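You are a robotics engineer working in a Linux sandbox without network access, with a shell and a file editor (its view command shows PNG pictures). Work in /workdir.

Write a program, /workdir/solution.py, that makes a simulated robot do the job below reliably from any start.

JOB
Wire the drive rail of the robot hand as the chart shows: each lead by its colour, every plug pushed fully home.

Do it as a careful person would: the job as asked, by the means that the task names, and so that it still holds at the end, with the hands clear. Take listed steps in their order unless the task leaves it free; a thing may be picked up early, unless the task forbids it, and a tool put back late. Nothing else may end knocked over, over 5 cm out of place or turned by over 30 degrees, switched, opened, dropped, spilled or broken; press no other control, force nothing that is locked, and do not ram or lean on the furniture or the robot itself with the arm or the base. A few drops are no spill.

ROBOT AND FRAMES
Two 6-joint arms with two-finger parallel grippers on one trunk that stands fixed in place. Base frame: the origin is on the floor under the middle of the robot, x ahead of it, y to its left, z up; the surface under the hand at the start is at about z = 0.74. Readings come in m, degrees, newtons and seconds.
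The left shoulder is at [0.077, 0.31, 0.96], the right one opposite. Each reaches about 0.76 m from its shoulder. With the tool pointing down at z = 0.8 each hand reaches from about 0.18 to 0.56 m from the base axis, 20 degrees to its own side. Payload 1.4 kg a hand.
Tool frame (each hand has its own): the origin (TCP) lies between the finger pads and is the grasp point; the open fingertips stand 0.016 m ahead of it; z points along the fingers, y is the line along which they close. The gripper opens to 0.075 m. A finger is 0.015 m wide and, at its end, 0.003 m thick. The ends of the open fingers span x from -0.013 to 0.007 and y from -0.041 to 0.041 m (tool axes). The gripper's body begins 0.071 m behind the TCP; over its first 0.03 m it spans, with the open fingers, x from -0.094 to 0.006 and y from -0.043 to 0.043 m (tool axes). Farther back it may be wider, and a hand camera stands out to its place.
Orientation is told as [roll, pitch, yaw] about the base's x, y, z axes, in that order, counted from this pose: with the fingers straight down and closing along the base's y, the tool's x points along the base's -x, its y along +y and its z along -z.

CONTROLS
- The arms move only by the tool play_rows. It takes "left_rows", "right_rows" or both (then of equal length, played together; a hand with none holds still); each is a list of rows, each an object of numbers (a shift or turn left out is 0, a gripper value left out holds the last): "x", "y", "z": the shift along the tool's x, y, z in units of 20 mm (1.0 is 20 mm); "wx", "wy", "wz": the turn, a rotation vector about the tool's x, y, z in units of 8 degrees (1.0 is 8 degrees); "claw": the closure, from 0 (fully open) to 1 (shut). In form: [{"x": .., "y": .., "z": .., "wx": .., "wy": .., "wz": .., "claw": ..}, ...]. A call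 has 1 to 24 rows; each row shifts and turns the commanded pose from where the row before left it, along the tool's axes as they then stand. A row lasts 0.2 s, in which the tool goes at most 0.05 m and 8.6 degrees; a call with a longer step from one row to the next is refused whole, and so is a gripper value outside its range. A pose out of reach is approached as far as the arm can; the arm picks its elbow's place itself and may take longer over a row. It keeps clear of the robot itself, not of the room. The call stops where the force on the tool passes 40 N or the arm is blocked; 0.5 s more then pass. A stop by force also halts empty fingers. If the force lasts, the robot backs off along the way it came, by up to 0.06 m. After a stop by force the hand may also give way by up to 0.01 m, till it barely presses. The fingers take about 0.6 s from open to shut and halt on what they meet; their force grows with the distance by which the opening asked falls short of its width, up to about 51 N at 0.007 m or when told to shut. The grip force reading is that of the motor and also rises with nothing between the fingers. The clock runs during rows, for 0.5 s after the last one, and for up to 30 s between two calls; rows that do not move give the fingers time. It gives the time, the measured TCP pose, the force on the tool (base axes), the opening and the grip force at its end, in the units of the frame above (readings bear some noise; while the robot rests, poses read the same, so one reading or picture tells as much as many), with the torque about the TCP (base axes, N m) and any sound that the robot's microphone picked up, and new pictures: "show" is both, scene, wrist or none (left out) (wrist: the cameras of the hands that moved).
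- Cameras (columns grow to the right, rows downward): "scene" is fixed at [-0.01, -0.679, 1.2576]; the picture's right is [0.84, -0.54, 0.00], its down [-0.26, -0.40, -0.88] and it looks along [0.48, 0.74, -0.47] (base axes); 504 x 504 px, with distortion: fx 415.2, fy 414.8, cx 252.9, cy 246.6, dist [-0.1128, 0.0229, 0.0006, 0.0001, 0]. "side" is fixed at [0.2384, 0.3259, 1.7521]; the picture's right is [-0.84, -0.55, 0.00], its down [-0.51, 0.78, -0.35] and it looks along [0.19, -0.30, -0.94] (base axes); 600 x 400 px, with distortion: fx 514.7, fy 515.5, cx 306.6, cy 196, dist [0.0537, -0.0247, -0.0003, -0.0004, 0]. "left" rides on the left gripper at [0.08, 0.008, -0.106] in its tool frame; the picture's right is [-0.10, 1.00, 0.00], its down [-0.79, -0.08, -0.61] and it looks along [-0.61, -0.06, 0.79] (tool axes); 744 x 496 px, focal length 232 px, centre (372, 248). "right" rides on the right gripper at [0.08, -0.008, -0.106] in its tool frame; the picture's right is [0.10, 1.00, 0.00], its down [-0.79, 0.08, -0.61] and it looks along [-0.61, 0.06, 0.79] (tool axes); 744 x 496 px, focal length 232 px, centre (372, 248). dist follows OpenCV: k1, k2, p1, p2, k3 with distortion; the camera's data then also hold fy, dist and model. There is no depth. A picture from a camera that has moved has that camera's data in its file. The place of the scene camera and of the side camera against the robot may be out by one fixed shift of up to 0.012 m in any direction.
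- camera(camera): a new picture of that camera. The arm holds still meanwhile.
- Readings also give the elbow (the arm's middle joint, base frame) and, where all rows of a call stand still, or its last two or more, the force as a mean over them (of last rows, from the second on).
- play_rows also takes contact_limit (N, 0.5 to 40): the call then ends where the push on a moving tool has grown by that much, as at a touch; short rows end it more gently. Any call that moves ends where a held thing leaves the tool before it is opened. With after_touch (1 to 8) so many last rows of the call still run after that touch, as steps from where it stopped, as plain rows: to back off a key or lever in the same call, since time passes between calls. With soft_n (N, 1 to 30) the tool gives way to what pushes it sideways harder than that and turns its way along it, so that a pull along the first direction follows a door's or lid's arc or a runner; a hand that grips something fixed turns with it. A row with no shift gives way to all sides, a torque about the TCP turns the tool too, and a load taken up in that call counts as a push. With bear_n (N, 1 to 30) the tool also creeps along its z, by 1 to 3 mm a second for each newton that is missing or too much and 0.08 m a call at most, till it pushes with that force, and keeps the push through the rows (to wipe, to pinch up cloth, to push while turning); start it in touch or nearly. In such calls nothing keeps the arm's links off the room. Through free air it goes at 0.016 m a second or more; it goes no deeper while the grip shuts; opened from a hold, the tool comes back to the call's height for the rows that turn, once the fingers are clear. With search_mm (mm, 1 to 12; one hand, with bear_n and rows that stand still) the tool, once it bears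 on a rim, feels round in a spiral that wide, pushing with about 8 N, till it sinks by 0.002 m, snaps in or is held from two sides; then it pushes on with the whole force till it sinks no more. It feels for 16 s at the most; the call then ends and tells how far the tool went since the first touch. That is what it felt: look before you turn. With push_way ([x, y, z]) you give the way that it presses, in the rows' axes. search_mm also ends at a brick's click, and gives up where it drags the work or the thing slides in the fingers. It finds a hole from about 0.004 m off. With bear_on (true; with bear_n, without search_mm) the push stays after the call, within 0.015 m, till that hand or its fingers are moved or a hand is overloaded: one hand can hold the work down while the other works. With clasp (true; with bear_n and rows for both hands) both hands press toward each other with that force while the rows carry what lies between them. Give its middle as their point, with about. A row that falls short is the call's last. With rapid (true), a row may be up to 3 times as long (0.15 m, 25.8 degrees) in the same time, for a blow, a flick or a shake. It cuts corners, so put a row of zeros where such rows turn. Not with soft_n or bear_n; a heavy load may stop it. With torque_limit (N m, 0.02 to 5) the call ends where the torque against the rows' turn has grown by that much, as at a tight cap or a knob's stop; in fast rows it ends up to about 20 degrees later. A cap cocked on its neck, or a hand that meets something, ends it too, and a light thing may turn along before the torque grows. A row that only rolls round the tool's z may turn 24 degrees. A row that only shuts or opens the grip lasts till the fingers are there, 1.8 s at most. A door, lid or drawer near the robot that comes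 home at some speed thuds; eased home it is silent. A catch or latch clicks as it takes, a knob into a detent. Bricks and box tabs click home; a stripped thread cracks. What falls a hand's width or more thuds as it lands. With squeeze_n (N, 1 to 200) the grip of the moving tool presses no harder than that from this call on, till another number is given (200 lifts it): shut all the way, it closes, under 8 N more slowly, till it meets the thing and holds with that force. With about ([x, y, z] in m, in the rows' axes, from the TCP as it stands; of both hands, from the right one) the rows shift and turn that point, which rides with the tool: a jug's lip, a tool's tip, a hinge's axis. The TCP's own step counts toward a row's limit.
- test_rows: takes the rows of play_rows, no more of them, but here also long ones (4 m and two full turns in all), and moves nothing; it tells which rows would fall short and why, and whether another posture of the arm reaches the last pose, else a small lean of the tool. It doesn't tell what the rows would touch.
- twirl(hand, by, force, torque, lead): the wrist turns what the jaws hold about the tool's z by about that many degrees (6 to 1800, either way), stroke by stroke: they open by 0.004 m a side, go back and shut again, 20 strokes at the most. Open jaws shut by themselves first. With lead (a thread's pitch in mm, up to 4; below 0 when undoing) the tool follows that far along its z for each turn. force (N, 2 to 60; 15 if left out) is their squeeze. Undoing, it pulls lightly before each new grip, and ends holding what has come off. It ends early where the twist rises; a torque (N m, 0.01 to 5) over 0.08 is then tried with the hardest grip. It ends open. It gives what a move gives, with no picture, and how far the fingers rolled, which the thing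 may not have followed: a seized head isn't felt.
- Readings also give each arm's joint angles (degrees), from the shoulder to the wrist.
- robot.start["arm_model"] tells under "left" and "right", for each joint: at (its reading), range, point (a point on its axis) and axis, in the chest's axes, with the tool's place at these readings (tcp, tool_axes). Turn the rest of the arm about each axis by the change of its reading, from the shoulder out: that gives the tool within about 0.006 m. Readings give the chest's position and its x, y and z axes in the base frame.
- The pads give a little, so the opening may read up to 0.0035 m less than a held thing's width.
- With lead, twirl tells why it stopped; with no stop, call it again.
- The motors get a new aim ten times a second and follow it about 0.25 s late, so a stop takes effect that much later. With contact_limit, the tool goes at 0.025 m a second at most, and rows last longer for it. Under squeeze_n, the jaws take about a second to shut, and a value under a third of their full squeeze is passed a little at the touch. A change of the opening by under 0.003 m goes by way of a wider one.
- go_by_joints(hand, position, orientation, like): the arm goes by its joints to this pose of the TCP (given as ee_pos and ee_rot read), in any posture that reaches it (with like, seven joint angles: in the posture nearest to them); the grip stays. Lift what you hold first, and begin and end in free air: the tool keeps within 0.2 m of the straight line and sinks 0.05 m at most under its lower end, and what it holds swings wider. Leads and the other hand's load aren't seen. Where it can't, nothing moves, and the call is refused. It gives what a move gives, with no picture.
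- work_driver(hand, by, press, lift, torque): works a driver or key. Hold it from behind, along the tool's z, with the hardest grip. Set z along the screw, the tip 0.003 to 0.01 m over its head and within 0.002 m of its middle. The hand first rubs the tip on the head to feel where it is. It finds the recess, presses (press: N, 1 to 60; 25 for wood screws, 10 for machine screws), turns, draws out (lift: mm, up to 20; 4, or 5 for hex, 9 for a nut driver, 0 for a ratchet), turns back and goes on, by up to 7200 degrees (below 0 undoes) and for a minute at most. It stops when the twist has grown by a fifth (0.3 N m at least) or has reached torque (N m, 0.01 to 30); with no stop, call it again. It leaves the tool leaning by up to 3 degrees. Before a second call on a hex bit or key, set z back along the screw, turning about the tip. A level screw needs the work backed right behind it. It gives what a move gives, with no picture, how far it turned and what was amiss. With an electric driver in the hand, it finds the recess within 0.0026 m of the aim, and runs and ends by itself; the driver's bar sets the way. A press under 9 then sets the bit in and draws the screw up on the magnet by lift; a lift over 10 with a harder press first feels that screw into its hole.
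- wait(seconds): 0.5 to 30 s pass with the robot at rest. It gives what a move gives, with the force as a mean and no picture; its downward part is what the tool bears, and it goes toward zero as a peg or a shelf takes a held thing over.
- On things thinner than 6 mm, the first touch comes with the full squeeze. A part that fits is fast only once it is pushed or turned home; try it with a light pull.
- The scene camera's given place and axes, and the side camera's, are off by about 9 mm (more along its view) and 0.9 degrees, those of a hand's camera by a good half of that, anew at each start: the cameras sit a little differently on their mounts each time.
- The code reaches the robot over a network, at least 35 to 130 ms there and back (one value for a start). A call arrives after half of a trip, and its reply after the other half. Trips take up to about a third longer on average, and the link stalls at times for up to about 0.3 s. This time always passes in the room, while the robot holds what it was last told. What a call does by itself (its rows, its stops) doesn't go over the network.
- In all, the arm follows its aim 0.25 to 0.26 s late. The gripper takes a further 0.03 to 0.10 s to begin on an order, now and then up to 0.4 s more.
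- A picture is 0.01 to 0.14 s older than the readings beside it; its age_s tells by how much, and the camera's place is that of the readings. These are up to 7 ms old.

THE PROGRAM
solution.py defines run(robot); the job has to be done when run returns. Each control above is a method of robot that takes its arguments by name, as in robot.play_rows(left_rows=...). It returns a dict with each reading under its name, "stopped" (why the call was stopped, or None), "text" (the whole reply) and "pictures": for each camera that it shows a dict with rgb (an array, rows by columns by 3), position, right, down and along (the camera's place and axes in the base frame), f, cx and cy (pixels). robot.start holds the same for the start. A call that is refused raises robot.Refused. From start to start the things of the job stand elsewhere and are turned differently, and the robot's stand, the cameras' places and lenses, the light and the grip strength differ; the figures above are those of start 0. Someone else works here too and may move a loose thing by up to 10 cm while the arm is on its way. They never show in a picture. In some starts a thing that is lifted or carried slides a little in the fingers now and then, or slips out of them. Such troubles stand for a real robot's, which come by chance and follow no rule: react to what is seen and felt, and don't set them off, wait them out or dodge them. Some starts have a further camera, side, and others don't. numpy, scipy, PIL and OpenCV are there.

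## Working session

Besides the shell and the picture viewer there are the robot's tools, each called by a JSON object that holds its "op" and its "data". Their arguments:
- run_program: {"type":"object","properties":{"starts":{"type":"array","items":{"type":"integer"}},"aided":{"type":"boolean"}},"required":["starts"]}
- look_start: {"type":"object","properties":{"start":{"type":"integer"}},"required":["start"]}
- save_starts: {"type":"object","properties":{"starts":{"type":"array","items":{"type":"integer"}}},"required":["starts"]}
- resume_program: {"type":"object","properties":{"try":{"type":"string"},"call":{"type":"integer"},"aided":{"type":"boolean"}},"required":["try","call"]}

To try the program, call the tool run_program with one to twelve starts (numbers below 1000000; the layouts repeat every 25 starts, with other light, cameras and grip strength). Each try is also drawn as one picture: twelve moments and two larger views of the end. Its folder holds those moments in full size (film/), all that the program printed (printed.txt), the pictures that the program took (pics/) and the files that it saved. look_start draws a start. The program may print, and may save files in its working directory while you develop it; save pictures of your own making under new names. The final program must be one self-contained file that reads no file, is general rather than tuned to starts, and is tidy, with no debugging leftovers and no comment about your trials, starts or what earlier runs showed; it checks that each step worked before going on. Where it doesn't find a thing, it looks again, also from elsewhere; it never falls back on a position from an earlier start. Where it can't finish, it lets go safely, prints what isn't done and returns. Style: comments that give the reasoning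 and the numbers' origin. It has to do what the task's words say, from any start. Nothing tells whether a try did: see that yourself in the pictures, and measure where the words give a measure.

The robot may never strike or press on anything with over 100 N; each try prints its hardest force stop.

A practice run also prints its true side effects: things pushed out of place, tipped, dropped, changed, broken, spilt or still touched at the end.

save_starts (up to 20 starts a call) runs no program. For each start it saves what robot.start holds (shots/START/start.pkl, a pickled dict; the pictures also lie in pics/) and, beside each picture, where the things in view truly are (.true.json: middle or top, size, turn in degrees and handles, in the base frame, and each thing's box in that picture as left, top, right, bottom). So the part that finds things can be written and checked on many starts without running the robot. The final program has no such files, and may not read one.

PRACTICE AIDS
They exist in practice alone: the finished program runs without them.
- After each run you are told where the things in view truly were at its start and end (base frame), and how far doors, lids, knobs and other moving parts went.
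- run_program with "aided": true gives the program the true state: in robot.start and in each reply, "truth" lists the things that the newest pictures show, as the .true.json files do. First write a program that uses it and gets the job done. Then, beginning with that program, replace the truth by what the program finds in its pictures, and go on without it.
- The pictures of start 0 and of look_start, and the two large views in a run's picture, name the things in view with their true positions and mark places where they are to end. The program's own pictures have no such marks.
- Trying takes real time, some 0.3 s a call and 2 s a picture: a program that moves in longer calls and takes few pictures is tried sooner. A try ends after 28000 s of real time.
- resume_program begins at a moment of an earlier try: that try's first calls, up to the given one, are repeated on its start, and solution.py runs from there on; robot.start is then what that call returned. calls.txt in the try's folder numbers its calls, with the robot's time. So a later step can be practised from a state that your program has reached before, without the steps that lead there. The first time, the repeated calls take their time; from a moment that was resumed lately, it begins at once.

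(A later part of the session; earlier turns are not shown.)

```bash
cd /workdir && cat src/d_plug.py src/e_cord.py
```

```text
# ---------------------------------------------------------------- plugs

# A plug's frame: the origin is the middle of its body's front, x points along the nose, z up.
BODY, BOOT, AXIS_Z, CORD = 26, 10, 7, 1.9      # lengths, the axis' height when it lies, the cord's radius
NOSE = {"red": 10, "yellow": 14, "blue": 14, "green": 13}
WIDTH = {"red": 13.5, "yellow": 13.5, "blue": 13.5, "green": 15.7}
GRIP_READS = {"red": 12.3, "yellow": 12.3, "blue": 12.3, "green": 15.0}     # less, as the pads give


def ring(x, radius):
    angle = np.linspace(0, 2 * np.pi, 24, endpoint=False)
    return np.c_[np.full(24, x), radius * np.cos(angle), radius * np.sin(angle)]


def body_points(colour):
    """Points whose hull is the body: a rounded 26 x 15.7 x 14 box for the bus, else a rounded cylinder."""
    arc = np.radians([0, 45, 90])
    if colour != "green":
        return np.vstack([ring(x, WIDTH[colour] / 2) for x in (0, -BODY)])
    corner = np.array([(np.cos(a) * np.cos(b), np.sin(a) * np.cos(b), np.sin(b)) for a in arc for b in arc])
    corner = np.array([BODY / 2, WIDTH[colour] / 2, AXIS_Z]) - 1.8 + 1.8 * corner
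    return np.vstack([corner * signs for signs in np.mgrid[-1:2:2, -1:2:2, -1:2:2].reshape(3, -1).T]) - [BODY / 2, 0, 0]


def nose_points(colour):
    return np.vstack([ring(x, 6 if colour == "green" else 2.5) for x in (0, NOSE[colour])])


BODIES = {colour: body_points(colour) for colour in HUES}
BOOT_POINTS = np.vstack([ring(-BODY, 3.8), ring(-BODY - BOOT, 2.5)])
STUB_POINTS = np.vstack([ring(-BODY - BOOT, CORD), ring(-BODY - BOOT - 8, CORD)])   # the cord leaves it straight
MAP_CORNER, MAP_SIZE = np.array([-380, -930]), (420, 1160)      # the table before the rail and beside it


def outline(view, colour, pose):
    """Points (in the plug's frame) along the plug's outline in this view, and the outward normals there."""
    parts = []
    for points in (BODIES[colour], BOOT_POINTS):
        uv = view.project(pose(points)).astype(np.float32)
        hull = cv2.convexHull(uv, returnPoints=False)[:, 0]
        hull = np.r_[hull, hull[0]]
        steps = np.diff(uv[hull], axis=0)
        run = np.r_[0, np.cumsum(norm(steps))]
        at = np.linspace(0, run[-1], int(np.clip(run[-1], 16, 130)), endpoint=False)
        side = np.searchsorted(run, at, "right") - 1
        on = np.transpose([np.interp(at, run, c) for c in points[hull].T])
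        parts.append((on, steps[side, ::-1] * [1, -1] / norm(steps[side])[:, None], uv[hull]))
    points, normals = [], []
    for (on, normal, _), (_, _, other) in zip(parts, parts[::-1]):
        free = np.array([cv2.pointPolygonTest(other, tuple(p), True) < -1 for p in view.project(pose(on))])
        free &= on[:, 0] > 0.2 - BODY - BOOT        # the boot's end runs on into the cord
        points.append(on[free])
        normals.append(normal[free])
    return np.vstack(points), np.vstack(normals)


def colour_edges(view, colour, uv, normals, reach):
    """Where the colour ends along each normal, within reach pixels; gives the places and which were found."""
    along = np.arange(-reach - 3, reach + 3.01, 0.5)
    line = uv[:, None] + along[:, None] * normals[:, None]
    total = np.cumsum(sample(view.tint(colour), line), 1)
    k = np.arange(6, len(along) - 6)
    drop = (total[:, k - 1] - total[:, k - 6] - total[:, k + 5] + total[:, k]) / 5
    best = k[(drop - 0.1 * (along[k] / reach) ** 2).argmax(1)]
    # Between pixels: the share of the inner colour in the mix, summed across the edge.
    cut = sample(view.rgb, line)[np.arange(len(uv))[:, None], best[:, None] + np.arange(-4, 5)]
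    inner, outer = cut[:, :1], cut[:, -1:]
    share = np.clip(((cut - outer) * (inner - outer)).sum(2) / (norm(inner - outer) ** 2 + 1e-3), 0, 1)
    place = along[best] - 2.25 + 0.5 * share.sum(1)
    return uv + place[:, None] * normals, (drop.max(1) > 0.4) & view.inside(line).all(1)


def fit_plug(views, colour, guess, spread, reaches=(6, 4, 2.5, 1.5, 1.5)):
    """Fits the plug's outline. spread: the trust in the guess (3 x mm, 3 x degrees, in the plug's axes).

    Gives the pose and the share of the outline that lies on an edge of the colour.
    """
    weight = 1 / np.array(spread, float)
    middle = Pose(t=(BODY / 2, 0, 0))       # turning about the body's middle keeps shifts and turns apart
    x, share = np.zeros(6), 0

    def placed(x):
        return guess * middle.inv() * Pose(rot(x[3:]), x[:3]) * middle

    for reach in reaches:
        marks, count = [], 0
        for view in views:
            points, normals = outline(view, colour, placed(x))
            edges, found = colour_edges(view, colour, view.project(placed(x)(points)), normals, reach)
            marks.append((view, points[found], normals[found], edges[found]))
            count += len(points)

        def misses(x):
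            pose = placed(x)
            return np.concatenate([((v.project(pose(p)) - e) * n).sum(1) for v, p, n, e in marks])

        for _ in range(3):
            miss = misses(x)
            slope = np.array([(misses(x + step) - miss) / 0.01 for step in 0.01 * np.eye(6)]).T
            trust = 1 / (1 + (miss / (0.3 * reach)) ** 2) / 0.8 ** 2    # neighbouring points err alike
            x -= np.linalg.solve(slope.T * trust @ slope + np.diag(weight ** 2),
                                 slope.T @ (trust * miss) + weight ** 2 * x)
        share = (abs(misses(x)) < 0.8).sum() / count
    return placed(x), share


def covered_share(view, colour, plug):
    """How much of the plug's body is hidden by leads of other colours."""
    body = np.zeros_like(view.grey)
    paint_hull(body, view.project(plug(BODIES[colour]))[:, ::-1])
    body = cv2.erode(body, np.ones((3, 3))) > 0
    return float(np.mean(np.max([view.tint(c)[body] for c in HUES if c != colour], 0) > 0.4)) if body.any() else 1


def lying(x, y, yaw):
    """The pose of a plug that lies flat with its body's middle at x, y."""
    return Pose(rot((0, 0, yaw)), (x, y, AXIS_Z)) * Pose(t=(BODY / 2, 0, 0))


def middle_of(plug):
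    return plug((-BODY / 2, 0, 0))


def yaw_of(plug):
    return np.degrees(np.arctan2(plug.R[1, 0], plug.R[0, 0]))


def onto_plane(view, points, z):
    """Where these points show on the level plane at height z, seen from the camera."""
    eye = view.pose.t
    return (eye + (points - eye) * (z - eye[2]) / (points[..., 2:] - eye[2]))[..., :2]


def table_map(view, image, z, border=0):
    """The picture laid on the level plane at height z: row x and column y, in mm from MAP_CORNER."""
    x, y = np.mgrid[:MAP_SIZE[0], :MAP_SIZE[1]] + MAP_CORNER[:, None, None]
    points = np.stack([x, y, np.full_like(x, z)], -1)
    sharp = abs((points - view.pose.t) @ view.pose.R[:, 2] - 245) < 225     # a cord is under 2 px wide beyond 470 mm
    return np.where(sharp, sample(image, view.project(points), border), border).astype(np.float32)


def paint_hull(canvas, cells, value=1.0):
    hull = cv2.convexHull(np.round(16 * cells[:, ::-1]).astype(np.int32))
    cv2.fillConvexPoly(canvas, hull, value, shift=4)


def find_plugs(view, colour):
    """The poses of all plugs of this colour that lie on the table in this view."""
    tint = np.minimum(1.4 * table_map(view, view.tint(colour), AXIS_Z), 1)
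    tint[-MAP_CORNER[0] - 4:] = 0       # from there on it shows the modules' paint
    thick = cv2.filter2D(tint, -1, cv2.getStructuringElement(cv2.MORPH_ELLIPSE, (11, 11)) / 89)
    half, slack, found = 40, 14, []
    padded = np.pad(tint, half + slack)
    for _ in range(16):
        cell = np.array(np.unravel_index(cv2.GaussianBlur(thick, (0, 0), 3).argmax(), thick.shape))
        if thick[tuple(cell)] < 0.75:
            break
        window = padded[cell[0]:cell[0] + 2 * (half + slack) + 1, cell[1]:cell[1] + 2 * (half + slack) + 1]
        tries = []
        for yaw in range(0, 360, 10):
            plug = lying(*(cell + MAP_CORNER), yaw)
            body, tail = np.zeros((2, 2 * half + 1, 2 * half + 1), np.float32)
            for canvas, points in ((body, BODIES[colour]), (tail, BOOT_POINTS), (tail, STUB_POINTS)):
                paint_hull(canvas, onto_plane(view, plug(points), AXIS_Z) - cell - MAP_CORNER + half)
            whole = np.maximum(body, tail)
            around = cv2.dilate(whole, np.ones((9, 9))) - whole
            tail = whole - body
            score = cv2.matchTemplate(window, body / body.sum() + 0.4 * tail / tail.sum() - 0.8 * around / around.sum(),
                                      cv2.TM_CCORR)
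            tries.append((score.max(), *(cell + MAP_CORNER + np.unravel_index(score.argmax(), score.shape) - slack), yaw))
        score, *place = max(tries)
        plug, share = fit_plug([view], colour, lying(*place), (4, 4, 1.5, 6 if colour == "green" else 1, 3, 8), (4, 2.5, 1.5))
        cv2.circle(thick, tuple(map(int, cell[::-1])), 6, 0, -1)
        whole = view.inside(view.project(plug([(0, 0, 0), (-BODY - BOOT - 4, 0, 0)])), 5).all()
        if whole and score > 0.85 and share > 0.45 and all(norm(middle_of(plug) - middle_of(p)) > 10 for p in found):
            found.append(plug)
            paint_hull(thick, onto_plane(view, plug(BODIES[colour]), AXIS_Z) - MAP_CORNER, 0)
    return found

# ---------------------------------------------------------------- cords

CORD_LENGTH = 265       # of a bus lead, from boot to boot


def cord_end(view, plug):
    """The map cell where the plug's cord begins, and the heading (radians) in which it leaves."""
    start, ahead = onto_plane(view, plug([(-BODY - BOOT, 0, 0), (-BODY - BOOT - 5, 0, 0)]), CORD)
    return start - MAP_CORNER, np.arctan2(*(ahead - start)[::-1])


def cord_costs(view, colour):
    """What a step of a cord costs at each map cell: nothing on the colour, little where it may be hidden."""
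    tint = cv2.GaussianBlur(table_map(view, view.tint(colour), CORD), (0, 0), 1)
    cost = 4 * np.clip(1 - tint / 0.55, 0, 1) ** 2 + 0.3 * (1 - tint)
    cover = np.maximum(view.fingers, np.max([view.tint(c) for c in HUES if c != colour], 0))
    cover = cv2.dilate(table_map(view, cover, CORD, 1), np.ones((3, 3))) > 0.4
    cost[cover] = np.minimum(cost[cover], 1)
    for plug in view.plugs[colour]:     # a body has the colour too, but is no proof of a cord
        paint_hull(cost, onto_plane(view, plug(BODIES[colour]), CORD) - MAP_CORNER, 1.2)
    return cost


def cord_ways(view, colour, plug, length, beam):
    """The likeliest ways of the plug's cord, 3 mm longer each time: their cells, last headings and costs.

    Bending costs too, so a cord is followed straight through a crossing.
    """
    cost = cord_costs(view, colour)
    start, heading = cord_end(view, plug)
    bends = np.radians([-24, -15, -8, -3, 0, 3, 8, 15, 24])
    offsets = np.mgrid[-2:3, -2:3].reshape(2, -1).T
    ways, heading, total = (start + offsets)[:, None], np.full(25, heading), 0.1 * norm(offsets) ** 2
    for _ in range(int(length / 3)):
        heading = (heading[:, None] + bends).ravel()
        place = np.repeat(ways[:, -1], len(bends), 0) + 3 * np.c_[np.cos(heading), np.sin(heading)]
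        total = (total[:, None] + 8 * bends ** 2).ravel() + sample(cost, place[None, :, ::-1], 1)[0] - 0.2
        # Of ways that agree in place and heading only the cheapest goes on.
        order = np.argsort(total)
        key = np.round(place[order] / 1.5) @ [1e3, 1e6] + np.round(np.degrees(heading[order]) % 360 / 8)
        keep = order[np.sort(np.unique(key, return_index=True)[1])[:beam]]
        ways = np.concatenate([ways[keep // len(bends)], place[keep, None]], 1)
        heading, total = heading[keep], total[keep]
        yield ways, heading, total


def cord_start(view, colour, plug):
    """Points along the first 105 mm of a lying plug's cord, 3 mm apart."""
    *_, (ways, _, _) = cord_ways(view, colour, plug, 105, 300)
    return np.c_[ways[0] + MAP_CORNER, np.full(len(ways[0]), CORD)]


def link_costs(view, plug, others):
    """How dear the best way of a bus cord's length is from this plug to each of the others."""
    # A raised plug shows farther from the camera than it stands, which lengthens its cord in the map.
    def gain(p):
        start, heading = cord_end(view, p)
        return 0.8 * (p((-BODY - BOOT, 0, 0))[:2] - MAP_CORNER - start) @ [np.cos(heading), np.sin(heading)]

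    ends = [(*cord_end(view, other), CORD_LENGTH + gain(plug) + gain(other)) for other in others]
    best = np.full(len(others), np.inf)
    view.paths = {}  #D
    for ways, heading, total in cord_ways(view, "green", plug, 30 + max(end[2] for end in ends), 1500):
        for k, (end, out, length) in enumerate(ends):
            arrive = (total + (norm(ways[:, -1] - end) / 2.5) ** 2 + 8 * (1 + np.cos(heading - out))
                      + ((3 * ways.shape[1] - 3 - length) / 8) ** 2)
            if arrive.min() < best[k]: view.paths[k] = (ways[arrive.argmin()], length)  #D
            best[k] = min(best[k], arrive.min())
    return best


class Surroundings:
    """What lies or hangs around one plug, as a view from above shows it."""

    def __init__(self, view, colour, plug):
        self.view, self.colour, self.plug = view, colour, plug
        self.cord = cord_start(view, colour, plug)

        def hulls(*bodies):
            canvas = np.zeros_like(view.grey)
            for points in bodies:
                paint_hull(canvas, view.project(points)[:, ::-1])
            return canvas

        own = hulls(plug(BODIES[colour]), plug(BOOT_POINTS))
        cv2.polylines(own, [np.round(view.project(self.cord)).astype(np.int32)], False, 1, 3)
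        harmless = {c: hulls(*[module_corners(name) for name in PAINTED.get(c, ())]) for c in HUES}
        harmless[colour] += own
        self.clutter = hulls(*[p(nose_points(c)) for c in HUES for p in view.plugs[c] if p is not plug])
        for c in HUES:
            self.clutter[(view.tint(c) > 0.45) & (cv2.dilate(harmless[c], np.ones((5, 5))) == 0)] = 1

    def crowding(self, place, back, front, half, unseen=0):
        """The share of a box on the table (in the axes of place) in which something shows.

        It is 26 mm high, as the cords of wired leads hang that high over the middle of the table.
        """
        box = np.mgrid[back:front:2, -half:half:15j, 2:27:8].reshape(3, -1).T
        uv = self.view.project(Pose(rot((0, 0, yaw_of(place))), place.t * [1, 1, 0])(box))[None]
        return float(np.maximum(sample(self.clutter, uv), unseen * sample(self.view.fingers, uv, 1)).mean())

    def at_grip(self, plug=None, margin=0, unseen=0):
        """Crowding over a plug's body and where the fingers come down beside it."""
        return self.crowding(plug or self.plug, -30 - margin, -2 + margin, WIDTH[self.colour] / 2 + 7 + margin, unseen)
```

```bash
cd /workdir && cat src/f_hand.py dbg.py
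```

```text
# ---------------------------------------------------------------- the hands

FINGERS_DOWN = np.diag([-1.0, 1.0, -1.0])
OPENING = 75
STIFFNESS = np.array([4400, 10000, 8000, 340, 340, 340])    # N mm a degree, from pressing on a module
# The outline of a finger's end (tool x, outward from its pad, tool z), from the front slope round to the back.
FINGER_END = np.array([(-16.7, 0, 4), (-4.4, 0, 16), (6, 0, 16), (6, 2.7, 16), (5.6, 5.2, 4)])


def tool_axes(pitch, yaw=0):
    """The tool's axes with the fingers leaning ahead by pitch degrees."""
    return rot((0, 0, yaw)) @ rot((0, -pitch, 0)) @ FINGERS_DOWN


def gripper_parts(opening):
    """Convex pieces of the hand, each as its corners in the tool's frame. The fingers are wedges."""
    cuts = [(16, -5, 2.7), (4, -16.7, 5.2), (-10, -30, 10), (-30, -48, 18), (-62, -76, 27)]    # z, front, thickness
    parts = [[(x, side * (opening / 2 + y), z) for z, front, thick in pair for x in (6, front) for y in (0, thick)]
             for side in (1, -1) for pair in zip(cuts, cuts[1:])]
    parts.append([(x, y, z) for x in (6, -94) for y in (-48, 48) for z in (-62, -130)])
    return np.array(parts, float)


def gripper_points(opening):
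    """A grid of points that fills these pieces."""
    steps = np.linspace([1, 0], [0, 1], 7)
    return np.einsum("ai,bj,ck,pijkd->pabcd", steps, steps, steps,
                     gripper_parts(opening).reshape(-1, 2, 2, 2, 3)).reshape(-1, 3)


def bent(joints, angles):
    """How the hand moves when the joints turn by these further degrees."""
    pose = Pose()
    for (point, axis), angle in zip(joints, angles):
        turn = rot(axis * angle)
        pose = pose * Pose(turn, point - turn @ point)
    return pose


class Hand:
    """One arm. Its readings are off by constant joint offsets, which the pictures of the rail reveal."""

    def __init__(self, robot, side):
        self.robot, self.side = robot, side
        self.model = {key: np.array(value) for key, value in robot.start["arm_model"][side].items()}
        self.used = self.model["axis"].any(1)       # the list has a seventh joint that never turns
        self.chain = list(zip(1000 * self.model["point"][self.used], self.model["axis"][self.used]))
        self.chest = 1000 * np.array(robot.start["chest position"])
        self.take(robot.start)
        self.aim = self.read        # the commanded pose, in the base frame
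        self.mount = self.read.inv() * View(robot.start["pictures"][side]).read    # camera in the tool, as told
        self.lens = self.mount      # the same as seen from the fingertips
        self.errors = np.zeros(12)  # six joint offsets, the mount's shift and turn
        self.base = Pose()          # the base frame in the rail's frame
        self.rest = np.zeros(6)     # what the last picture showed beyond these errors
        self.sightings = []         # joints, told and true camera pose of each good picture of the rail
        self.white = (1, 1, 1)

    def take(self, reply):
        self.reply = reply
        turn = Rotation.from_euler("xyz", reply[self.side + "_ee_rot"], degrees=True).as_matrix()
        self.read = Pose(turn @ FINGERS_DOWN, 1000 * np.array(reply[self.side + "_ee_pos"]))
        self.width = 1000 * reply[self.side + "_grip_width"]
        self.force = np.array(reply[self.side + "_ft_force"])
        self.angles = np.array(reply[self.side + "_joint angles"])[self.used]
        self.joints = self.kinematics(self.angles)[1]

    def kinematics(self, angles):
        """The tool's pose at these joint angles, and for each joint a point on its axis and that axis."""
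        link, joints = Pose(t=self.chest), []
        for (point, axis), angle in zip(self.chain, angles - self.model["at"][self.used]):
            joints.append((link(point), link.R @ axis))
            link = link * bent([(point, axis)], [angle])
        return link * Pose(self.model["tool_axes"].T, 1000 * self.model["tcp"]), joints

    def reaches(self, goal):
        """Whether the arm gets to goal with its elbow bent and all joints 5 degrees from their stops."""
        aim, angles = self.aim_for(goal), self.angles
        for _ in range(40):
            tool, joints = self.kinematics(angles)
            miss = np.r_[aim.t - tool.t, 4 * turn_of(aim.R @ tool.R.T)]
            if norm(miss) < 1:
                low, high = self.model["range"][self.used].T
                return angles[2] > 25 and ((angles > low + 5) & (angles < high - 5)).all()
            slope = np.array([np.r_[np.radians(np.cross(axis, tool.t - point)), 4 * axis] for point, axis in joints])
            angles = angles + np.clip(np.linalg.solve(slope @ slope.T + 0.05 * np.eye(6), slope @ miss), -12, 12)
        return False

    def clears_robot(self, goals):
        """Whether the arm keeps clear of the robot itself at these poses, and 8 mm nearer to the trunk."""
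        aim = self.aim
        rows = self.rows([self.aim_for(goal.moved((x, 0, 0))) for goal in goals for x in (0, -8)], count=1)
        self.aim = aim
        return "fall short" not in self.robot.test_rows(**{self.side + "_rows": rows})["text"]

    def camera_by_joints(self, read, joints, base, errors):
        return base * bent(joints, errors[:6]) * read * Pose(rot(errors[9:]), errors[6:9])

    @property
    def pose(self):
        """The true TCP in the rail's frame."""
        camera = self.camera_by_joints(self.read * self.mount, self.joints, self.base, self.errors)
        return camera.moved(self.rest[:3], self.rest[3:]) * self.lens.inv()

    def look(self):
        """A picture, placed by the rail's print where that shows, else by the joints."""
        view = View(self.robot.camera(camera=self.side)["pictures"][self.side], self.white)
        view.fingers = np.zeros_like(view.grey)
        for part in gripper_parts(self.width):
            paint_hull(view.fingers, view.project(part, self.lens)[:, ::-1])
        self.read = view.read * self.mount.inv()
        guess = self.camera_by_joints(view.read, self.joints, self.base, self.errors)
        view.pose, view.agree = follow_rail(view, guess, (2, 0.4))
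        if view.agree >= 8:
            self.rest = np.r_[view.pose.t - guess.t, turn_of(view.pose.R @ guess.R.T)]
            if view.agree >= 20:
                self.sightings.append((self.joints, view.read, view.pose))
        else:
            view.pose = guess.moved(self.rest[:3], self.rest[3:])
        return view

    def find_fingers(self, views):
        """Places the camera against the open fingers: they are dark in all views, the ground behind is not."""
        view = views[0]
        grey = np.max([v.grey for v in views], 0)
        points, normals = [], []
        for side in (1, -1):
            corners = FINGER_END * [1, side, 1] + [0, side * OPENING / 2, 0]
            for a, b, count in zip(corners, corners[1:], (10, 10, 4, 16)):
                step = np.diff(view.project([a, b], self.mount), axis=0)[0]
                points += [a + (b - a) * (k + 0.5) / count for k in range(count)]
                normals += [side * step[::-1] * [1, -1] / norm(step)] * count
        points, normals = np.array(points), np.array(normals)
        ground = np.median(sample(grey, view.project(points[None], self.mount) + 20 * normals))
        grey = cv2.GaussianBlur(np.minimum(grey, ground), (0, 0), 0.7)
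        shift = np.zeros(3)
        for step, count, gap in ((1, 13, 1.5), (0.25, 6, 1), (0.08, 4, 1)):
            shifts = shift + step * np.mgrid[(slice(-count, count + 1),) * 3].reshape(3, -1).T
            uv = view.project(points - shifts[:, None], self.mount)
            shift = shifts[(sample(grey, uv + gap * normals) - sample(grey, uv - gap * normals)).mean(1).argmax()]
        self.lens = self.mount.moved(shift)

    def aim_for(self, goal, push=None):
        """The command that brings the true TCP to goal; with push (a point and newtons), also presses there."""
        here = self.pose
        aim = self.read.moved((goal.t - here.t) @ self.base.R, turn_of(goal.R @ here.R.T) @ self.base.R)
        if push is None:
            return aim
        point, force = self.read(here.inv()(push[0])), np.asarray(push[1]) @ self.base.R
        torques = np.array([axis @ np.cross(point - on_axis, force) for on_axis, axis in self.joints])
        return bent(self.joints, torques / STIFFNESS) * aim

    def rows(self, aims, step=25, turn=7, count=None):
        """Rows from the present command through aims, at most step mm and turn degrees each."""
        rows = []
        for aim in aims:
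            shift, spin = aim.t - self.aim.t, turn_of(aim.R @ self.aim.R.T)
            n = count or int(max(1, np.ceil(norm(shift) / step), np.ceil(norm(spin) / turn)))
            for _ in range(n):
                rows.append(dict(zip(("x", "y", "z", "wx", "wy", "wz"),
                                     map(float, np.r_[shift @ self.aim.R / 20, spin @ self.aim.R / 8] / n))))
                self.aim = self.aim.moved(shift / n, spin / n)
        return rows

    def play(self, rows, **options):
        """Plays rows, 24 a call. Gives False if they were stopped or fell short."""
        for first in range(0, len(rows), 24):
            self.take(self.robot.play_rows(**{self.side + "_rows": rows[first:first + 24]}, **options))
            if self.reply["stopped"] or "out of reach" in self.reply["text"]:
                self.aim = self.read        # the robot has then set its command to where the hand is
                return False
        return True

    def move(self, *path, step=25, opening=None, **options):
        rows = self.rows([self.aim_for(goal) for goal in path], step)
        if opening is not None:
            rows[0]["claw"] = 1 - opening / OPENING
        return self.play(rows, **options)

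    def grip(self, opening, **options):
        self.play([{"claw": 1 - opening / OPENING}], **options)


def calibrate(hands):
    """Fits the base's place and each arm's errors to the pictures of the rail and of the fingers."""
    def parts(x):
        return Pose(rot((0, 0, x[3])), x[:3]), x[4:].reshape(-1, 12)

    # Sizes of the errors: the task names up to 6 degrees at the hand with only some mm, so most of it
    # is in the wrist, and 5 mm and half a degree for the mount.
    usual = np.tile([1, 1, 1, 3, 3, 3, 4, 4, 4, 0.5, 0.5, 0.5], len(hands))

    def misses(x):
        base, all_errors = parts(x)
        out = [x[4:] / usual, [(x[2] + TABLE_Z) / 5]]
        for hand, errors in zip(hands, all_errors):
            for joints, read, seen in hand.sightings[:8] + hand.sightings[8:][-24:]:
                pose = hand.camera_by_joints(read, joints, base, errors)
                out += [(pose.t - seen.t) / 0.7, turn_of(pose.R @ seen.R.T) / 0.15]
            if hand.lens is not hand.mount:
                mount = hand.mount * Pose(rot(errors[9:]), errors[6:9])
                out.append((mount.inv()((0, 0, 10)) - hand.lens.inv()((0, 0, 10))) / 0.6)
        return np.concatenate(out)

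    x = np.r_[hands[0].base.t, turn_of(hands[0].base.R)[2], *(hand.errors for hand in hands)]
    for _ in range(3):
        miss = misses(x)
        slope = np.array([(misses(x + step) - miss) / 0.01 for step in 0.01 * np.eye(len(x))]).T
        x -= np.linalg.lstsq(slope, miss, rcond=None)[0]
    base, all_errors = parts(x)
    for hand, errors in zip(hands, all_errors):
        hand.base, hand.errors, hand.rest = base, errors, np.zeros(6)


def table_white(view):
    """The table's colour before the rail, scaled to a mean of one."""
    x, y = np.mgrid[-20:-200:-4, 0:-700:-4]
    uv = view.project(np.stack([x, y, 0 * x], -1))
    colour = np.median(sample(view.rgb, uv)[view.inside(uv) & (uv[..., 1] < 200)], 0)
    return colour / colour.mean()


def find_bearings(robot):
    """Finds the rail and calibrates both arms on it. Gives the hands, or None if the rail isn't found."""
    hands = [Hand(robot, "left"), Hand(robot, "right")]
    views = {hand: [View(robot.start["pictures"][hand.side])] for hand in hands}
    # In the base frame: x, the left hand's y, z, lean and yaw. The right hand keeps 400 mm beside it.
    for x, y, z, pitch, yaw in ((400, 220, 890, 35, 0), (400, 340, 860, 30, 0), (310, 380, 920, 8, 0),
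                                (330, 300, 900, 15, -35), (310, 220, 930, 8, 0), (330, 140, 900, 15, 35),
                                (310, 70, 920, 8, 0), (400, 100, 860, 30, 0)):
        aims = [Pose(tool_axes(pitch, yaw), (x, y - 400 * k, z)) for k in range(2)]
        count = max(6, *(int(norm(aim.t - hand.aim.t) / 40) + 1 for hand, aim in zip(hands, aims)))
        rows = {hand.side + "_rows": hand.rows([aim], count=count) + [{"claw": 0}]
                for hand, aim in zip(hands, aims)}
        reply = robot.play_rows(**rows, show="wrist")
        for hand in hands:
            hand.take(reply)
            if reply["stopped"] or f"{hand.side} hand out of reach" in reply["text"]:
                hand.aim = hand.read
            view = View(reply["pictures"][hand.side])
            guess = hand.camera_by_joints(view.read, hand.joints, hand.base, hand.errors)
            view.pose, view.agree = follow_rail(view, guess, (8, 2), (9, 6, 2))
            if view.agree < 15 and not yaw:
                view.pose, view.agree = search_rail(view)
            say(f"cal {hand.side} {view.agree}", extra_text(hand))  #D
            if view.agree >= 15:
                view.pose, view.agree = follow_rail(view, view.pose, (20, 4), (2,))
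                hand.sightings.append((hand.joints, view.read, view.pose))
            views[hand].append(view)
        if any(hand.sightings for hand in hands):
            calibrate(hands)
    if min(len(hand.sightings) for hand in hands) < 2:
        return None
    for hand in hands:
        hand.white = table_white(max((v for v in views[hand] if v.agree >= 15), key=lambda v: v.pose.t[2]))
        hand.find_fingers(views[hand])
    calibrate(hands)
    return hands

# ---- development only
import pickle
np.set_printoptions(suppress=True, linewidth=200, precision=1)
LOG = []
def ang(P): return Rotation.from_matrix(P.R).as_euler('xyz', degrees=True)
def tang(P): return Rotation.from_matrix(P.R @ FINGERS_DOWN).as_euler('xyz', degrees=True)
def draw(view, colour, pose, name, size=(110, 90), k=4, extra=()):
    im = cv2.resize(np.clip((view.rgb/255)**.75*280, 0, 255).astype(np.uint8), None, fx=k, fy=k, interpolation=cv2.INTER_CUBIC)
    pts, _ = outline(view, colour, pose)
    for p in view.project(pose(pts[::2])): cv2.circle(im, tuple(np.round(p*k+(k-1)/2).astype(int)), 1, (255, 0, 255), -1)
    cv2.drawMarker(im, tuple(np.round(view.project(pose([NOSE[colour], 0, 0]))*k+(k-1)/2).astype(int)), (255, 255, 255), 0, 8)
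    for e in extra: cv2.drawMarker(im, tuple(np.round(view.project(e)*k+(k-1)/2).astype(int)), (0, 255, 255), 1, 8)
    c = view.project(pose([-10, 0, 0])); x0 = int(np.clip(c[0]-size[0]/2, 0, 744-size[0]))*k; y0 = int(np.clip(c[1]-size[1]/2, 0, 496-size[1]))*k
    im = im[y0:y0+size[1]*k, x0:x0+size[0]*k][::-1, ::-1, ::-1].copy()
    cv2.putText(im, name, (4, 14), 0, .5, (255, 255, 255), 1)
    LOG.append(im); cv2.imwrite(f'd{len(LOG):03d}.png', im)
def truth_plugs(hand,reply=None):
    out=[]
    for t in (reply or hand.reply)['truth']:
        if 'plug' in t['name']:
            c=t['name'].split()[0]; L=BODY+BOOT+NOSE[c]
            out.append((c,hand.base*Pose(rot((0,0,t['yaw']+90)),1000*np.array(t['centre']))*Pose(t=(L/2-NOSE[c],0,0))))
    return out
def extra_text(h): return ' | '.join(l[:110] for l in h.reply['text'].split('\n') if not l.startswith(('left_','right_','chest','time','stops so far')))
TXT=[]
def say(*a):
    t=' '.join(map(str,a)); TXT.append(t); open('log.txt','a').write(t+'\n')
def save_state(name,hands,**more):
    pickle.dump(([{k:(('P',v.R,v.t) if isinstance(v,Pose) else v) for k,v in h.__dict__.items() if k!='robot'} for h in hands],{k:(('P',v.R,v.t) if isinstance(v,Pose) else v) for k,v in more.items()}),open(name,'wb'))
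def load_state(name,robot):
    hs,more=pickle.load(open(name,'rb')); out=[]
    fix=lambda d:{k:(Pose(v[1],v[2]) if isinstance(v,tuple) and len(v)==3 and isinstance(v[0],str) and v[0]=='P' else v) for k,v in d.items()}
    for d in hs:
        h=Hand.__new__(Hand); h.__dict__=fix(d); h.robot=robot; out.append(h)
    return out,fix(more)
def show_map(view,found,z=7,box=None):
    im=np.stack([table_map(view,np.ascontiguousarray(view.rgb[...,k]),z) for k in (2,1,0)],-1)
    im=cv2.resize(np.clip((im/255)**.75*280,0,255).astype(np.uint8),None,fx=2,fy=2,interpolation=cv2.INTER_CUBIC)
    for c,p,sh in found:
        q=(onto_plane(view,p(np.array([[-36,0,0],[NOSE[c],0,0.]])),z)-MAP_CORNER)*2+.5
        cv2.arrowedLine(im,tuple(map(int,q[0,::-1])),tuple(map(int,q[1,::-1])),(255,0,255),1,cv2.LINE_AA)
    return im[::-1,::-1]
import time
REC=[]; MAPS=[]; T0=time.time()
def plain(v): return ('P',v.R,v.t) if isinstance(v,Pose) else v
def fmt(v): return f'{v:.2f}' if isinstance(v,(float,np.floating)) else f'{v.t}' if isinstance(v,Pose) else str(v)
def rec(view,name,colour,**kw): REC.append(dict(name=name,colour=colour,read=view.read.t,pose=plain(view.pose),white=view.white,fingers=np.packbits(view.fingers>0),**{k:plain(v) for k,v in kw.items()}))
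def note(h,view,name,colour,plug,**kw):
    rec(view,name,colour,side=h.side,plug=plug,tool=h.pose,lens=h.lens,width=h.width,**kw)
    say(f"  {h.reply['time_s']:.0f} {h.side[0]} d{len(LOG)+1} {name}: {plug.t} {ang(plug)}",*[f'{k} {fmt(v)}' for k,v in kw.items()],f"w {h.width:.1f} n {view.agree}",extra_text(h))
    draw(view,colour,plug,name)
def note_map(view,name,costs=None,around=None):
    rec(view,name,None,plugs={c:[plain(p) for p in v] for c,v in view.plugs.items()})
    im=show_map(view,[(c,p,0) for c,v in view.plugs.items() for p in v],CORD)[::-1,::-1].copy()
    txt=''
    if costs is not None:
        path,length=view.paths[costs.argmin()]; txt=f'{np.sort(costs)[:3]} len {3*len(path)-3}/{length:.0f}'
        cv2.polylines(im,[np.round(path[:,::-1]*2).astype(np.int32)],False,(0,255,255),1)
    if around is not None:
        cv2.polylines(im,[np.round((around.cord[:,:2]-MAP_CORNER)[:,::-1]*2).astype(np.int32)],False,(255,255,0),1); txt=f'{middle_of(around.plug)} {ang(around.plug)}'
    c=int(np.clip(2*(view.pose.t[1]-MAP_CORNER[1]),500,1820)); im=im[120:,c-500:c+500][::-1,::-1].copy(); MAPS.append(0); cv2.putText(im,f'{len(MAPS)} {name}',(8,700),0,1.2,(255,255,255),2)
    cv2.imwrite(f'm{len(MAPS):03d}.jpg',im)
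    say(f' m{len(MAPS)}',name,txt,''.join(c[0]*len(v) for c,v in view.plugs.items()),f'n {view.agree}')
def seat_gap(view,colour,u):
    seen,share=fit_plug([view],colour,socket_pose(u),(3,0.3,0.3,.3,.3,.3)); return f'{seen.t[0]:.1f}/{share:.2f}'
MOVES=[]; _play=Hand.play
def play(self,rows,**o):
    r=_play(self,rows,**o); MOVES.append((self.side,plain(self.aim),plain(self.read),self.angles,self.force,len(rows),self.reply['time_s'],None if r else self.reply['text']))
    if not r: say('    STOP',self.side,self.pose.t,extra_text(self))
    return r
Hand.play=play
def dump(w):
    pickle.dump((REC,MOVES),open('rec.pkl','wb')); n=lambda k:sum(k in t for t in TXT)
    print(f'seated {len(w.seated)} real {time.time()-T0:.0f}',*[f'{k.strip()}={n(k)}' for k in ('miss','NOSNAP','STOP','pinch:','  turn','gone','WRONG','unsure') if n(k)])
```

```bash
cd /workdir && sed -n 1,270p src/g_job.py
```

```text
# ---------------------------------------------------------------- the job

# The chart: each lead's colour and its two sockets, in mm along the rail from the supply's.
LEADS = [("red", 0, 216), ("yellow", 78, 254), ("blue", 151, 292),
         ("green", 330, 387), ("green", 427, 481), ("green", 521, 575), ("green", 615, 669)]
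PITCH = 35          # at this lean the fingers' sloping fronts clear the modules when a plug is home
HEEL = np.array([6, 0, 16])     # the fingers' lowest corner when they lean ahead
HOVER = (0, 0, 45)  # from where the hand takes a last look before it comes down
TRAVEL_Z = 110      # the empty hand's way, over all cords
CARRY_Z = 66        # a carried plug's way, over seated plugs (48 mm) with room for the arm's sag
CROWDED = 0.015     # a cord across a grip's box fills a tenth of it
LINKED = 40         # a cord seen all the way costs under 0, one hidden for 100 mm about this much


def tool_on(place, pitch, height):
    """The tool with its heel height mm over a point of the table, heading along the x axis of place."""
    axes = tool_axes(pitch, yaw_of(place))
    return Pose(axes, np.r_[place.t[:2], height] - axes @ HEEL)


def grasp_pose(plug, pitch=PITCH, turn=0):
    """The heel is 7 mm behind the body's middle and 5.5 mm below its axis."""
    heel = plug * Pose(rot((0, 0, turn)), (-BODY / 2, 0, 0)) * Pose(t=(-7, 0, 0))
    return tool_on(heel, pitch, max(heel.t[2] - 5.5, 1.5))


def lift_off(tool, plug):
    """The tool's way up with a plug. It goes backward too, so that the nose lifts no other cord."""
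    back = -plug.R[:, 0] * [1, 1, 0]
    return [tool.moved(12 * back + (0, 0, 8)), tool.moved(20 * back + (0, 0, CARRY_Z - plug.t[2]))]


def route(plug, u):
    """The poses that a hand must reach to take this plug to socket u and press it in."""
    grasp, home = grasp_pose(plug), grasp_pose(socket_pose(u))
    return [grasp.moved(HOVER), grasp, *lift_off(grasp, plug), home.moved((-40, 0, 25)), home.moved((10, 0, 0))]


def u_of(plug):
    return -middle_of(plug)[1]


def nearest(plugs, plug, within):
    """The one of plugs that is this plug, seen again; None if none lies within so many mm."""
    gaps = [norm((middle_of(p) - middle_of(plug))[:2]) for p in plugs]
    return plugs[np.argmin(gaps)] if plugs and min(gaps) < within else None


class Wiring:
    def __init__(self, hands):
        self.hands = hands
        self.out = list(hands)      # the hands that aren't parked
        self.seated = set()         # the sockets that hold their plug
        self.loose = {}             # for each colour the plugs on the table at the last survey, from the left

    # ------------------------------------------------------------ getting about

    def travel(self, hand, goal, opening=None):
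        """Takes the empty hand to goal, over the cords. Gives whether it got there."""
        if hand not in self.out:
            self.out.append(hand)
        hand.rest = np.zeros(6)     # that held for the last posture only
        for _ in range(3):
            path = [p.moved((0, 0, TRAVEL_Z - p.t[2])) for p in (hand.pose, goal) if p.t[2] < TRAVEL_Z - 15]
            if goal.t[2] >= TRAVEL_Z - 15:
                there = hand.move(*path, goal, step=35, opening=opening)
            else:
                there = hand.move(*path, step=35, opening=opening) and hand.move(goal)
            if there and norm(hand.pose.t - goal.t) < 10:       # friction leaves up to 6 mm
                return True
            say("    travel off", hand.pose.t - goal.t)  #D
            hand.aim = hand.read
        return False

    def park(self, but=None):
        for hand in [hand for hand in self.out if hand is not but]:
            self.travel(hand, hand.base * Pose(tool_axes(20), (320, 430 if hand.side == "left" else -430, 900)))
            self.out.remove(hand)

    def hand_for(self, *goals):
        """The hand on the side of these poses, or the other if only that one reaches them all; else None.

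        The hand that isn't needed is parked.
        """
        side = np.mean([self.hands[0].base.inv()(goal.t)[1] for goal in goals])
        side += sum(50 if hand.side == "left" else -50 for hand in self.out)
        for hand in self.hands if side > 0 else self.hands[::-1]:
            if all(hand.reaches(goal) for goal in goals):
                self.park(but=hand)
                if hand.clears_robot(goals):
                    return hand
        return None

    def fits(self, tool, opening):
        """Whether the hand there is clear of the modules, the stop button on top of them, and seated plugs."""
        x, y, z = tool(gripper_points(opening)).T
        hit = (x > -3) & (y < 45) & (y > -740) & (z < np.where(abs(y + 78) < 30, 116, 86))
        for u in self.seated:
            hit |= (x > -38) & (abs(y + u) < 9) & (abs(z - SOCKET_Z) < 9)
        return not hit.any()

    # ------------------------------------------------------------ looking

    def look_from(self, u, cameras):
        """A picture from the first of these camera places (x, z, the tool's lean) that a hand reaches."""
        for shift in np.sign(330 - u) * np.arange(0, 500, 50):     # if out of reach, from nearer the middle
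            for x, z, pitch in cameras:
                axes = tool_axes(pitch)
                goal = Pose(axes, [x, -u - shift, z] - axes @ self.hands[0].mount.t)
                hand = self.fits(goal, OPENING) and self.hand_for(goal)
                if hand:
                    self.travel(hand, goal, OPENING)
                    return hand.look()
        raise Stuck("no hand reaches a place to look from")

    def look_down(self, x, u, height, pitches):
        """A picture from above with the loose plugs in it; x is in the middle of what the fingers don't hide."""
        # That part runs from 9 degrees behind the tool's z to the fingertips, 31 degrees ahead of it.
        view = self.look_from(u, [(x - height * np.tan(np.radians([pitch - 9, pitch + 31])).mean(), height, pitch)
                                  for pitch in pitches])
        taken = [view.project(middle_of(socket_pose(u))) for u in self.seated]
        view.plugs = {colour: [p for p in find_plugs(view, colour)
                               if all(norm(view.project(middle_of(p)) - uv) > 8 for uv in taken)] for colour in HUES}
        return view

    def overview(self, u, x=-145):
        """From 290 mm up the picture takes in the table from the rail to its edge."""
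        return self.look_down(x, u, 290, (12, 20))

    def close_view(self, plug):
        x, y, _ = plug((-BODY - BOOT, 0, 0))
        return self.look_down(min(x, -60), -y, 230, (5, 15, 25))

    def survey(self, shift=(0, 0)):
        """Notes all loose plugs, each from the picture that shows it most nearly from above."""
        calibrate(self.hands)
        places = np.array([40, 330, 620]) + shift[1]
        found = []
        for u in places if self.hands[0] in self.out else places[::-1]:
            view = self.overview(u, shift[0] - 145)
            note_map(view, "survey")  #D
            found += [(abs(plug.t[1] - view.pose.t[1]), colour, plug, view)
                      for colour, plugs in view.plugs.items() for plug in plugs]
        self.loose = {colour: [] for colour in HUES}
        for aside, colour, plug, view in sorted(found, key=lambda f: f[0]):
            if (aside < 230 or not 0 < u_of(plug) < 660) and not nearest(self.loose[colour], plug, 14):
                plug.view = view
                self.loose[colour] = sorted(self.loose[colour] + [plug], key=u_of)

    def find_partner(self, colour, u, v):
        """The other end of the lead in socket u, which belongs in socket v; None if it isn't made out."""
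        claims = []
        middle = (u + v) / 2
        for x, shift in ((-135, 0), (-160, 70), (-160, -70), (-90, 0), (-210, 0), (-145, 200), (-145, -200)):
            view = self.overview(middle + shift, x)
            plugs = view.plugs[colour] + [socket_pose(v)] * (v in self.seated)
            if colour != "green" or not plugs:
                note_map(view, "partner")  #D
                if plugs:
                    return min(plugs, key=lambda p: abs(p.t[1] - view.pose.t[1]))
                continue
            # All bus leads look alike, so the cord is followed. Where cords touch, one picture may not settle it.
            costs = link_costs(view, socket_pose(u), plugs)
            note_map(view, "partner", costs)  #D
            best, second = np.sort(np.r_[costs, LINKED + 10])[:2]
            if costs.min() < LINKED:
                plug = plugs[costs.argmin()]
                claims.append((plug, second - best))
                if sum(lead if nearest([other], plug, 12) else -lead for other, lead in claims) > 18:
                    return plug
        return None

    # ------------------------------------------------------------ one plug

    def come_down(self, hand, tool):
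        """The last 10 mm of the way down are aimed by what the hand was off before them."""
        above = tool.moved((0, 0, 10))
        return hand.move(above, step=12) and hand.move(tool.moved(0.7 * (above.t - hand.pose.t)), step=5)

    def pick(self, hand, colour, plug, pitch=PITCH, turn=0):
        """Grips the plug. Gives its pose in the tool's frame, or None with the fingers open again."""
        opening = WIDTH[colour] + 9
        if not self.travel(hand, grasp_pose(plug, pitch, turn).moved(HOVER), opening):
            return None
        view = hand.look()
        seen, share = fit_plug([view], colour, plug, (2.5, 3, 1, 2, 1, 3))
        note(hand, view, "hover", colour, seen, share=share, moved=seen.t - plug.t)  #D
        if share < 0.4 or not self.come_down(hand, grasp_pose(seen, pitch, turn)):
            return None
        hand.grip(0)
        view, tool = hand.look(), hand.pose
        # The jaws centre the plug and square it up. A small tilt in a fit is noise: it lies flat then.
        heading = seen.R[:, 0] * [1, 1, abs(seen.R[2, 0]) > 0.07]
        side = tool.R[:, 1] * (-1 if turn else 1)
        up = np.cross(heading, side)
        up /= norm(up)
        guess = Pose(np.c_[np.cross(side, up), side, up], tool(tool.inv()(seen.t) * [1, 0, 1]))
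        seen, share = fit_plug([view], colour, guess, (1, 0.05, 0.7, 0.1, 0.3, 0.1), (4, 2.5, 1.5, 1.5))
        covered = covered_share(view, colour, seen)
        note(hand, view, "shut", colour, seen, share=share, heel=tool(HEEL)[2], covered=covered, held=tool.inv() * seen)  #D
        if abs(hand.width - GRIP_READS[colour]) < 1 and share > 0.4 and covered < 0.05:
            return tool.inv() * seen
        self.let_go(hand, opening)
        return None

    def carry(self, hand, colour, *legs):
        """Follows each leg of poses; False if the plug left the fingers or its cord holds the hand back."""
        for leg in legs:
            there = hand.move(*leg, step=16) and norm(hand.pose.t - leg[-1].t) < 18
            say("    carry", hand.pose.t - leg[-1].t, f"w {hand.width:.1f}", extra_text(hand))  #D
            if not there or hand.width < GRIP_READS[colour] - 1.5:
                return False
        return True

    def held_now(self, hand, colour, held):
        """The plug's pose in the tool after a new look, as it may have slid between the fingers."""
        view = hand.look()
        plug = hand.pose * held
        seen, share = fit_plug([view], colour, plug, (2, 0.3, 3, 0.3, 3, 0.3), (8, 5, 3, 2, 1.5, 1.5))
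        points = outline(view, colour, plug)[0]
        shift = norm(view.project(seen(points)) - view.project(plug(points))).mean()
        note(hand, view, "standoff", colour, plug, share=share, px=shift, slid=plug.inv()(middle_of(seen)) + [13, 0, 0], da=ang(plug.inv() * seen), covered=covered_share(view, colour, seen))  #D
        return hand.pose.inv() * seen if share > 0.55 and shift > 2 else held

    def press(self, hand, colour, held, u, *steps, trim=0):
        """Steps: where the plug's tip is to be against socket u, and the push there. Gives whether it snapped."""
        socket = socket_pose(u)
        aims = [hand.aim_for(socket.moved(np.add(tip, trim) - (NOSE[colour], 0, 0)) * held.inv(),
                             (socket(tip), (force, 0, 0))) for tip, force in steps]
        hand.play(hand.rows(aims, 4 if max(abs(force) for _, force in steps) <= 10 else 8) + [{}])
        return "snap" in hand.reply["text"]

    def insert(self, hand, colour, held, u):
        """Puts the held plug, which waits before socket u, fully home. Gives whether it snapped in."""
        socket, nose = socket_pose(u), NOSE[colour]

        def tool_at(tip):
            return socket.moved(np.subtract(tip, (nose, 0, 0))) * held.inv()

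        def tip():
            return (hand.pose * held)((nose, 0, 0)) - socket.t

        def press(*steps):
            snap = self.press(hand, colour, held, u, *steps, trim=trim)
            log.append(f"F{steps[-1][1]} {tip()}{'S' * snap}")  #D
            return snap

        log = []  #D
        for y, z in ((0, 0), (0, 0), (0, -1.3), (0, 1.3), (1.3, 0), (-1.3, 0), (0, -2.6), (0, 2.6)):
            # The joints' friction makes the hand trail by a steady amount as long as it keeps going ahead.
            trim = np.zeros(3)
            for x in (-9, -5, -2):
                hand.move(tool_at(trim + (x, y, z)), step=4)
                trim += 0.75 * ((x, y, z) - tip())
            log.append(f"{tip()}")  #D
            snapped = press(((2.5, y, z), 0), ((3.5, y, z), 5), ((5, y, z), 10))
            if tip()[0] > 4.3:
                break
            say("    miss", *log); log = []  #D
            press((tip(), 0))
            hand.move(tool_at((-13, y, z)), step=8)
            if hand.width < GRIP_READS[colour] - 1.5:
                return False
            held = self.held_now(hand, colour, held)
        else:
            return False
        for force in (16, 21, 26, 31, 35):
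            depth, y, z = tip()
            last = snapped
```

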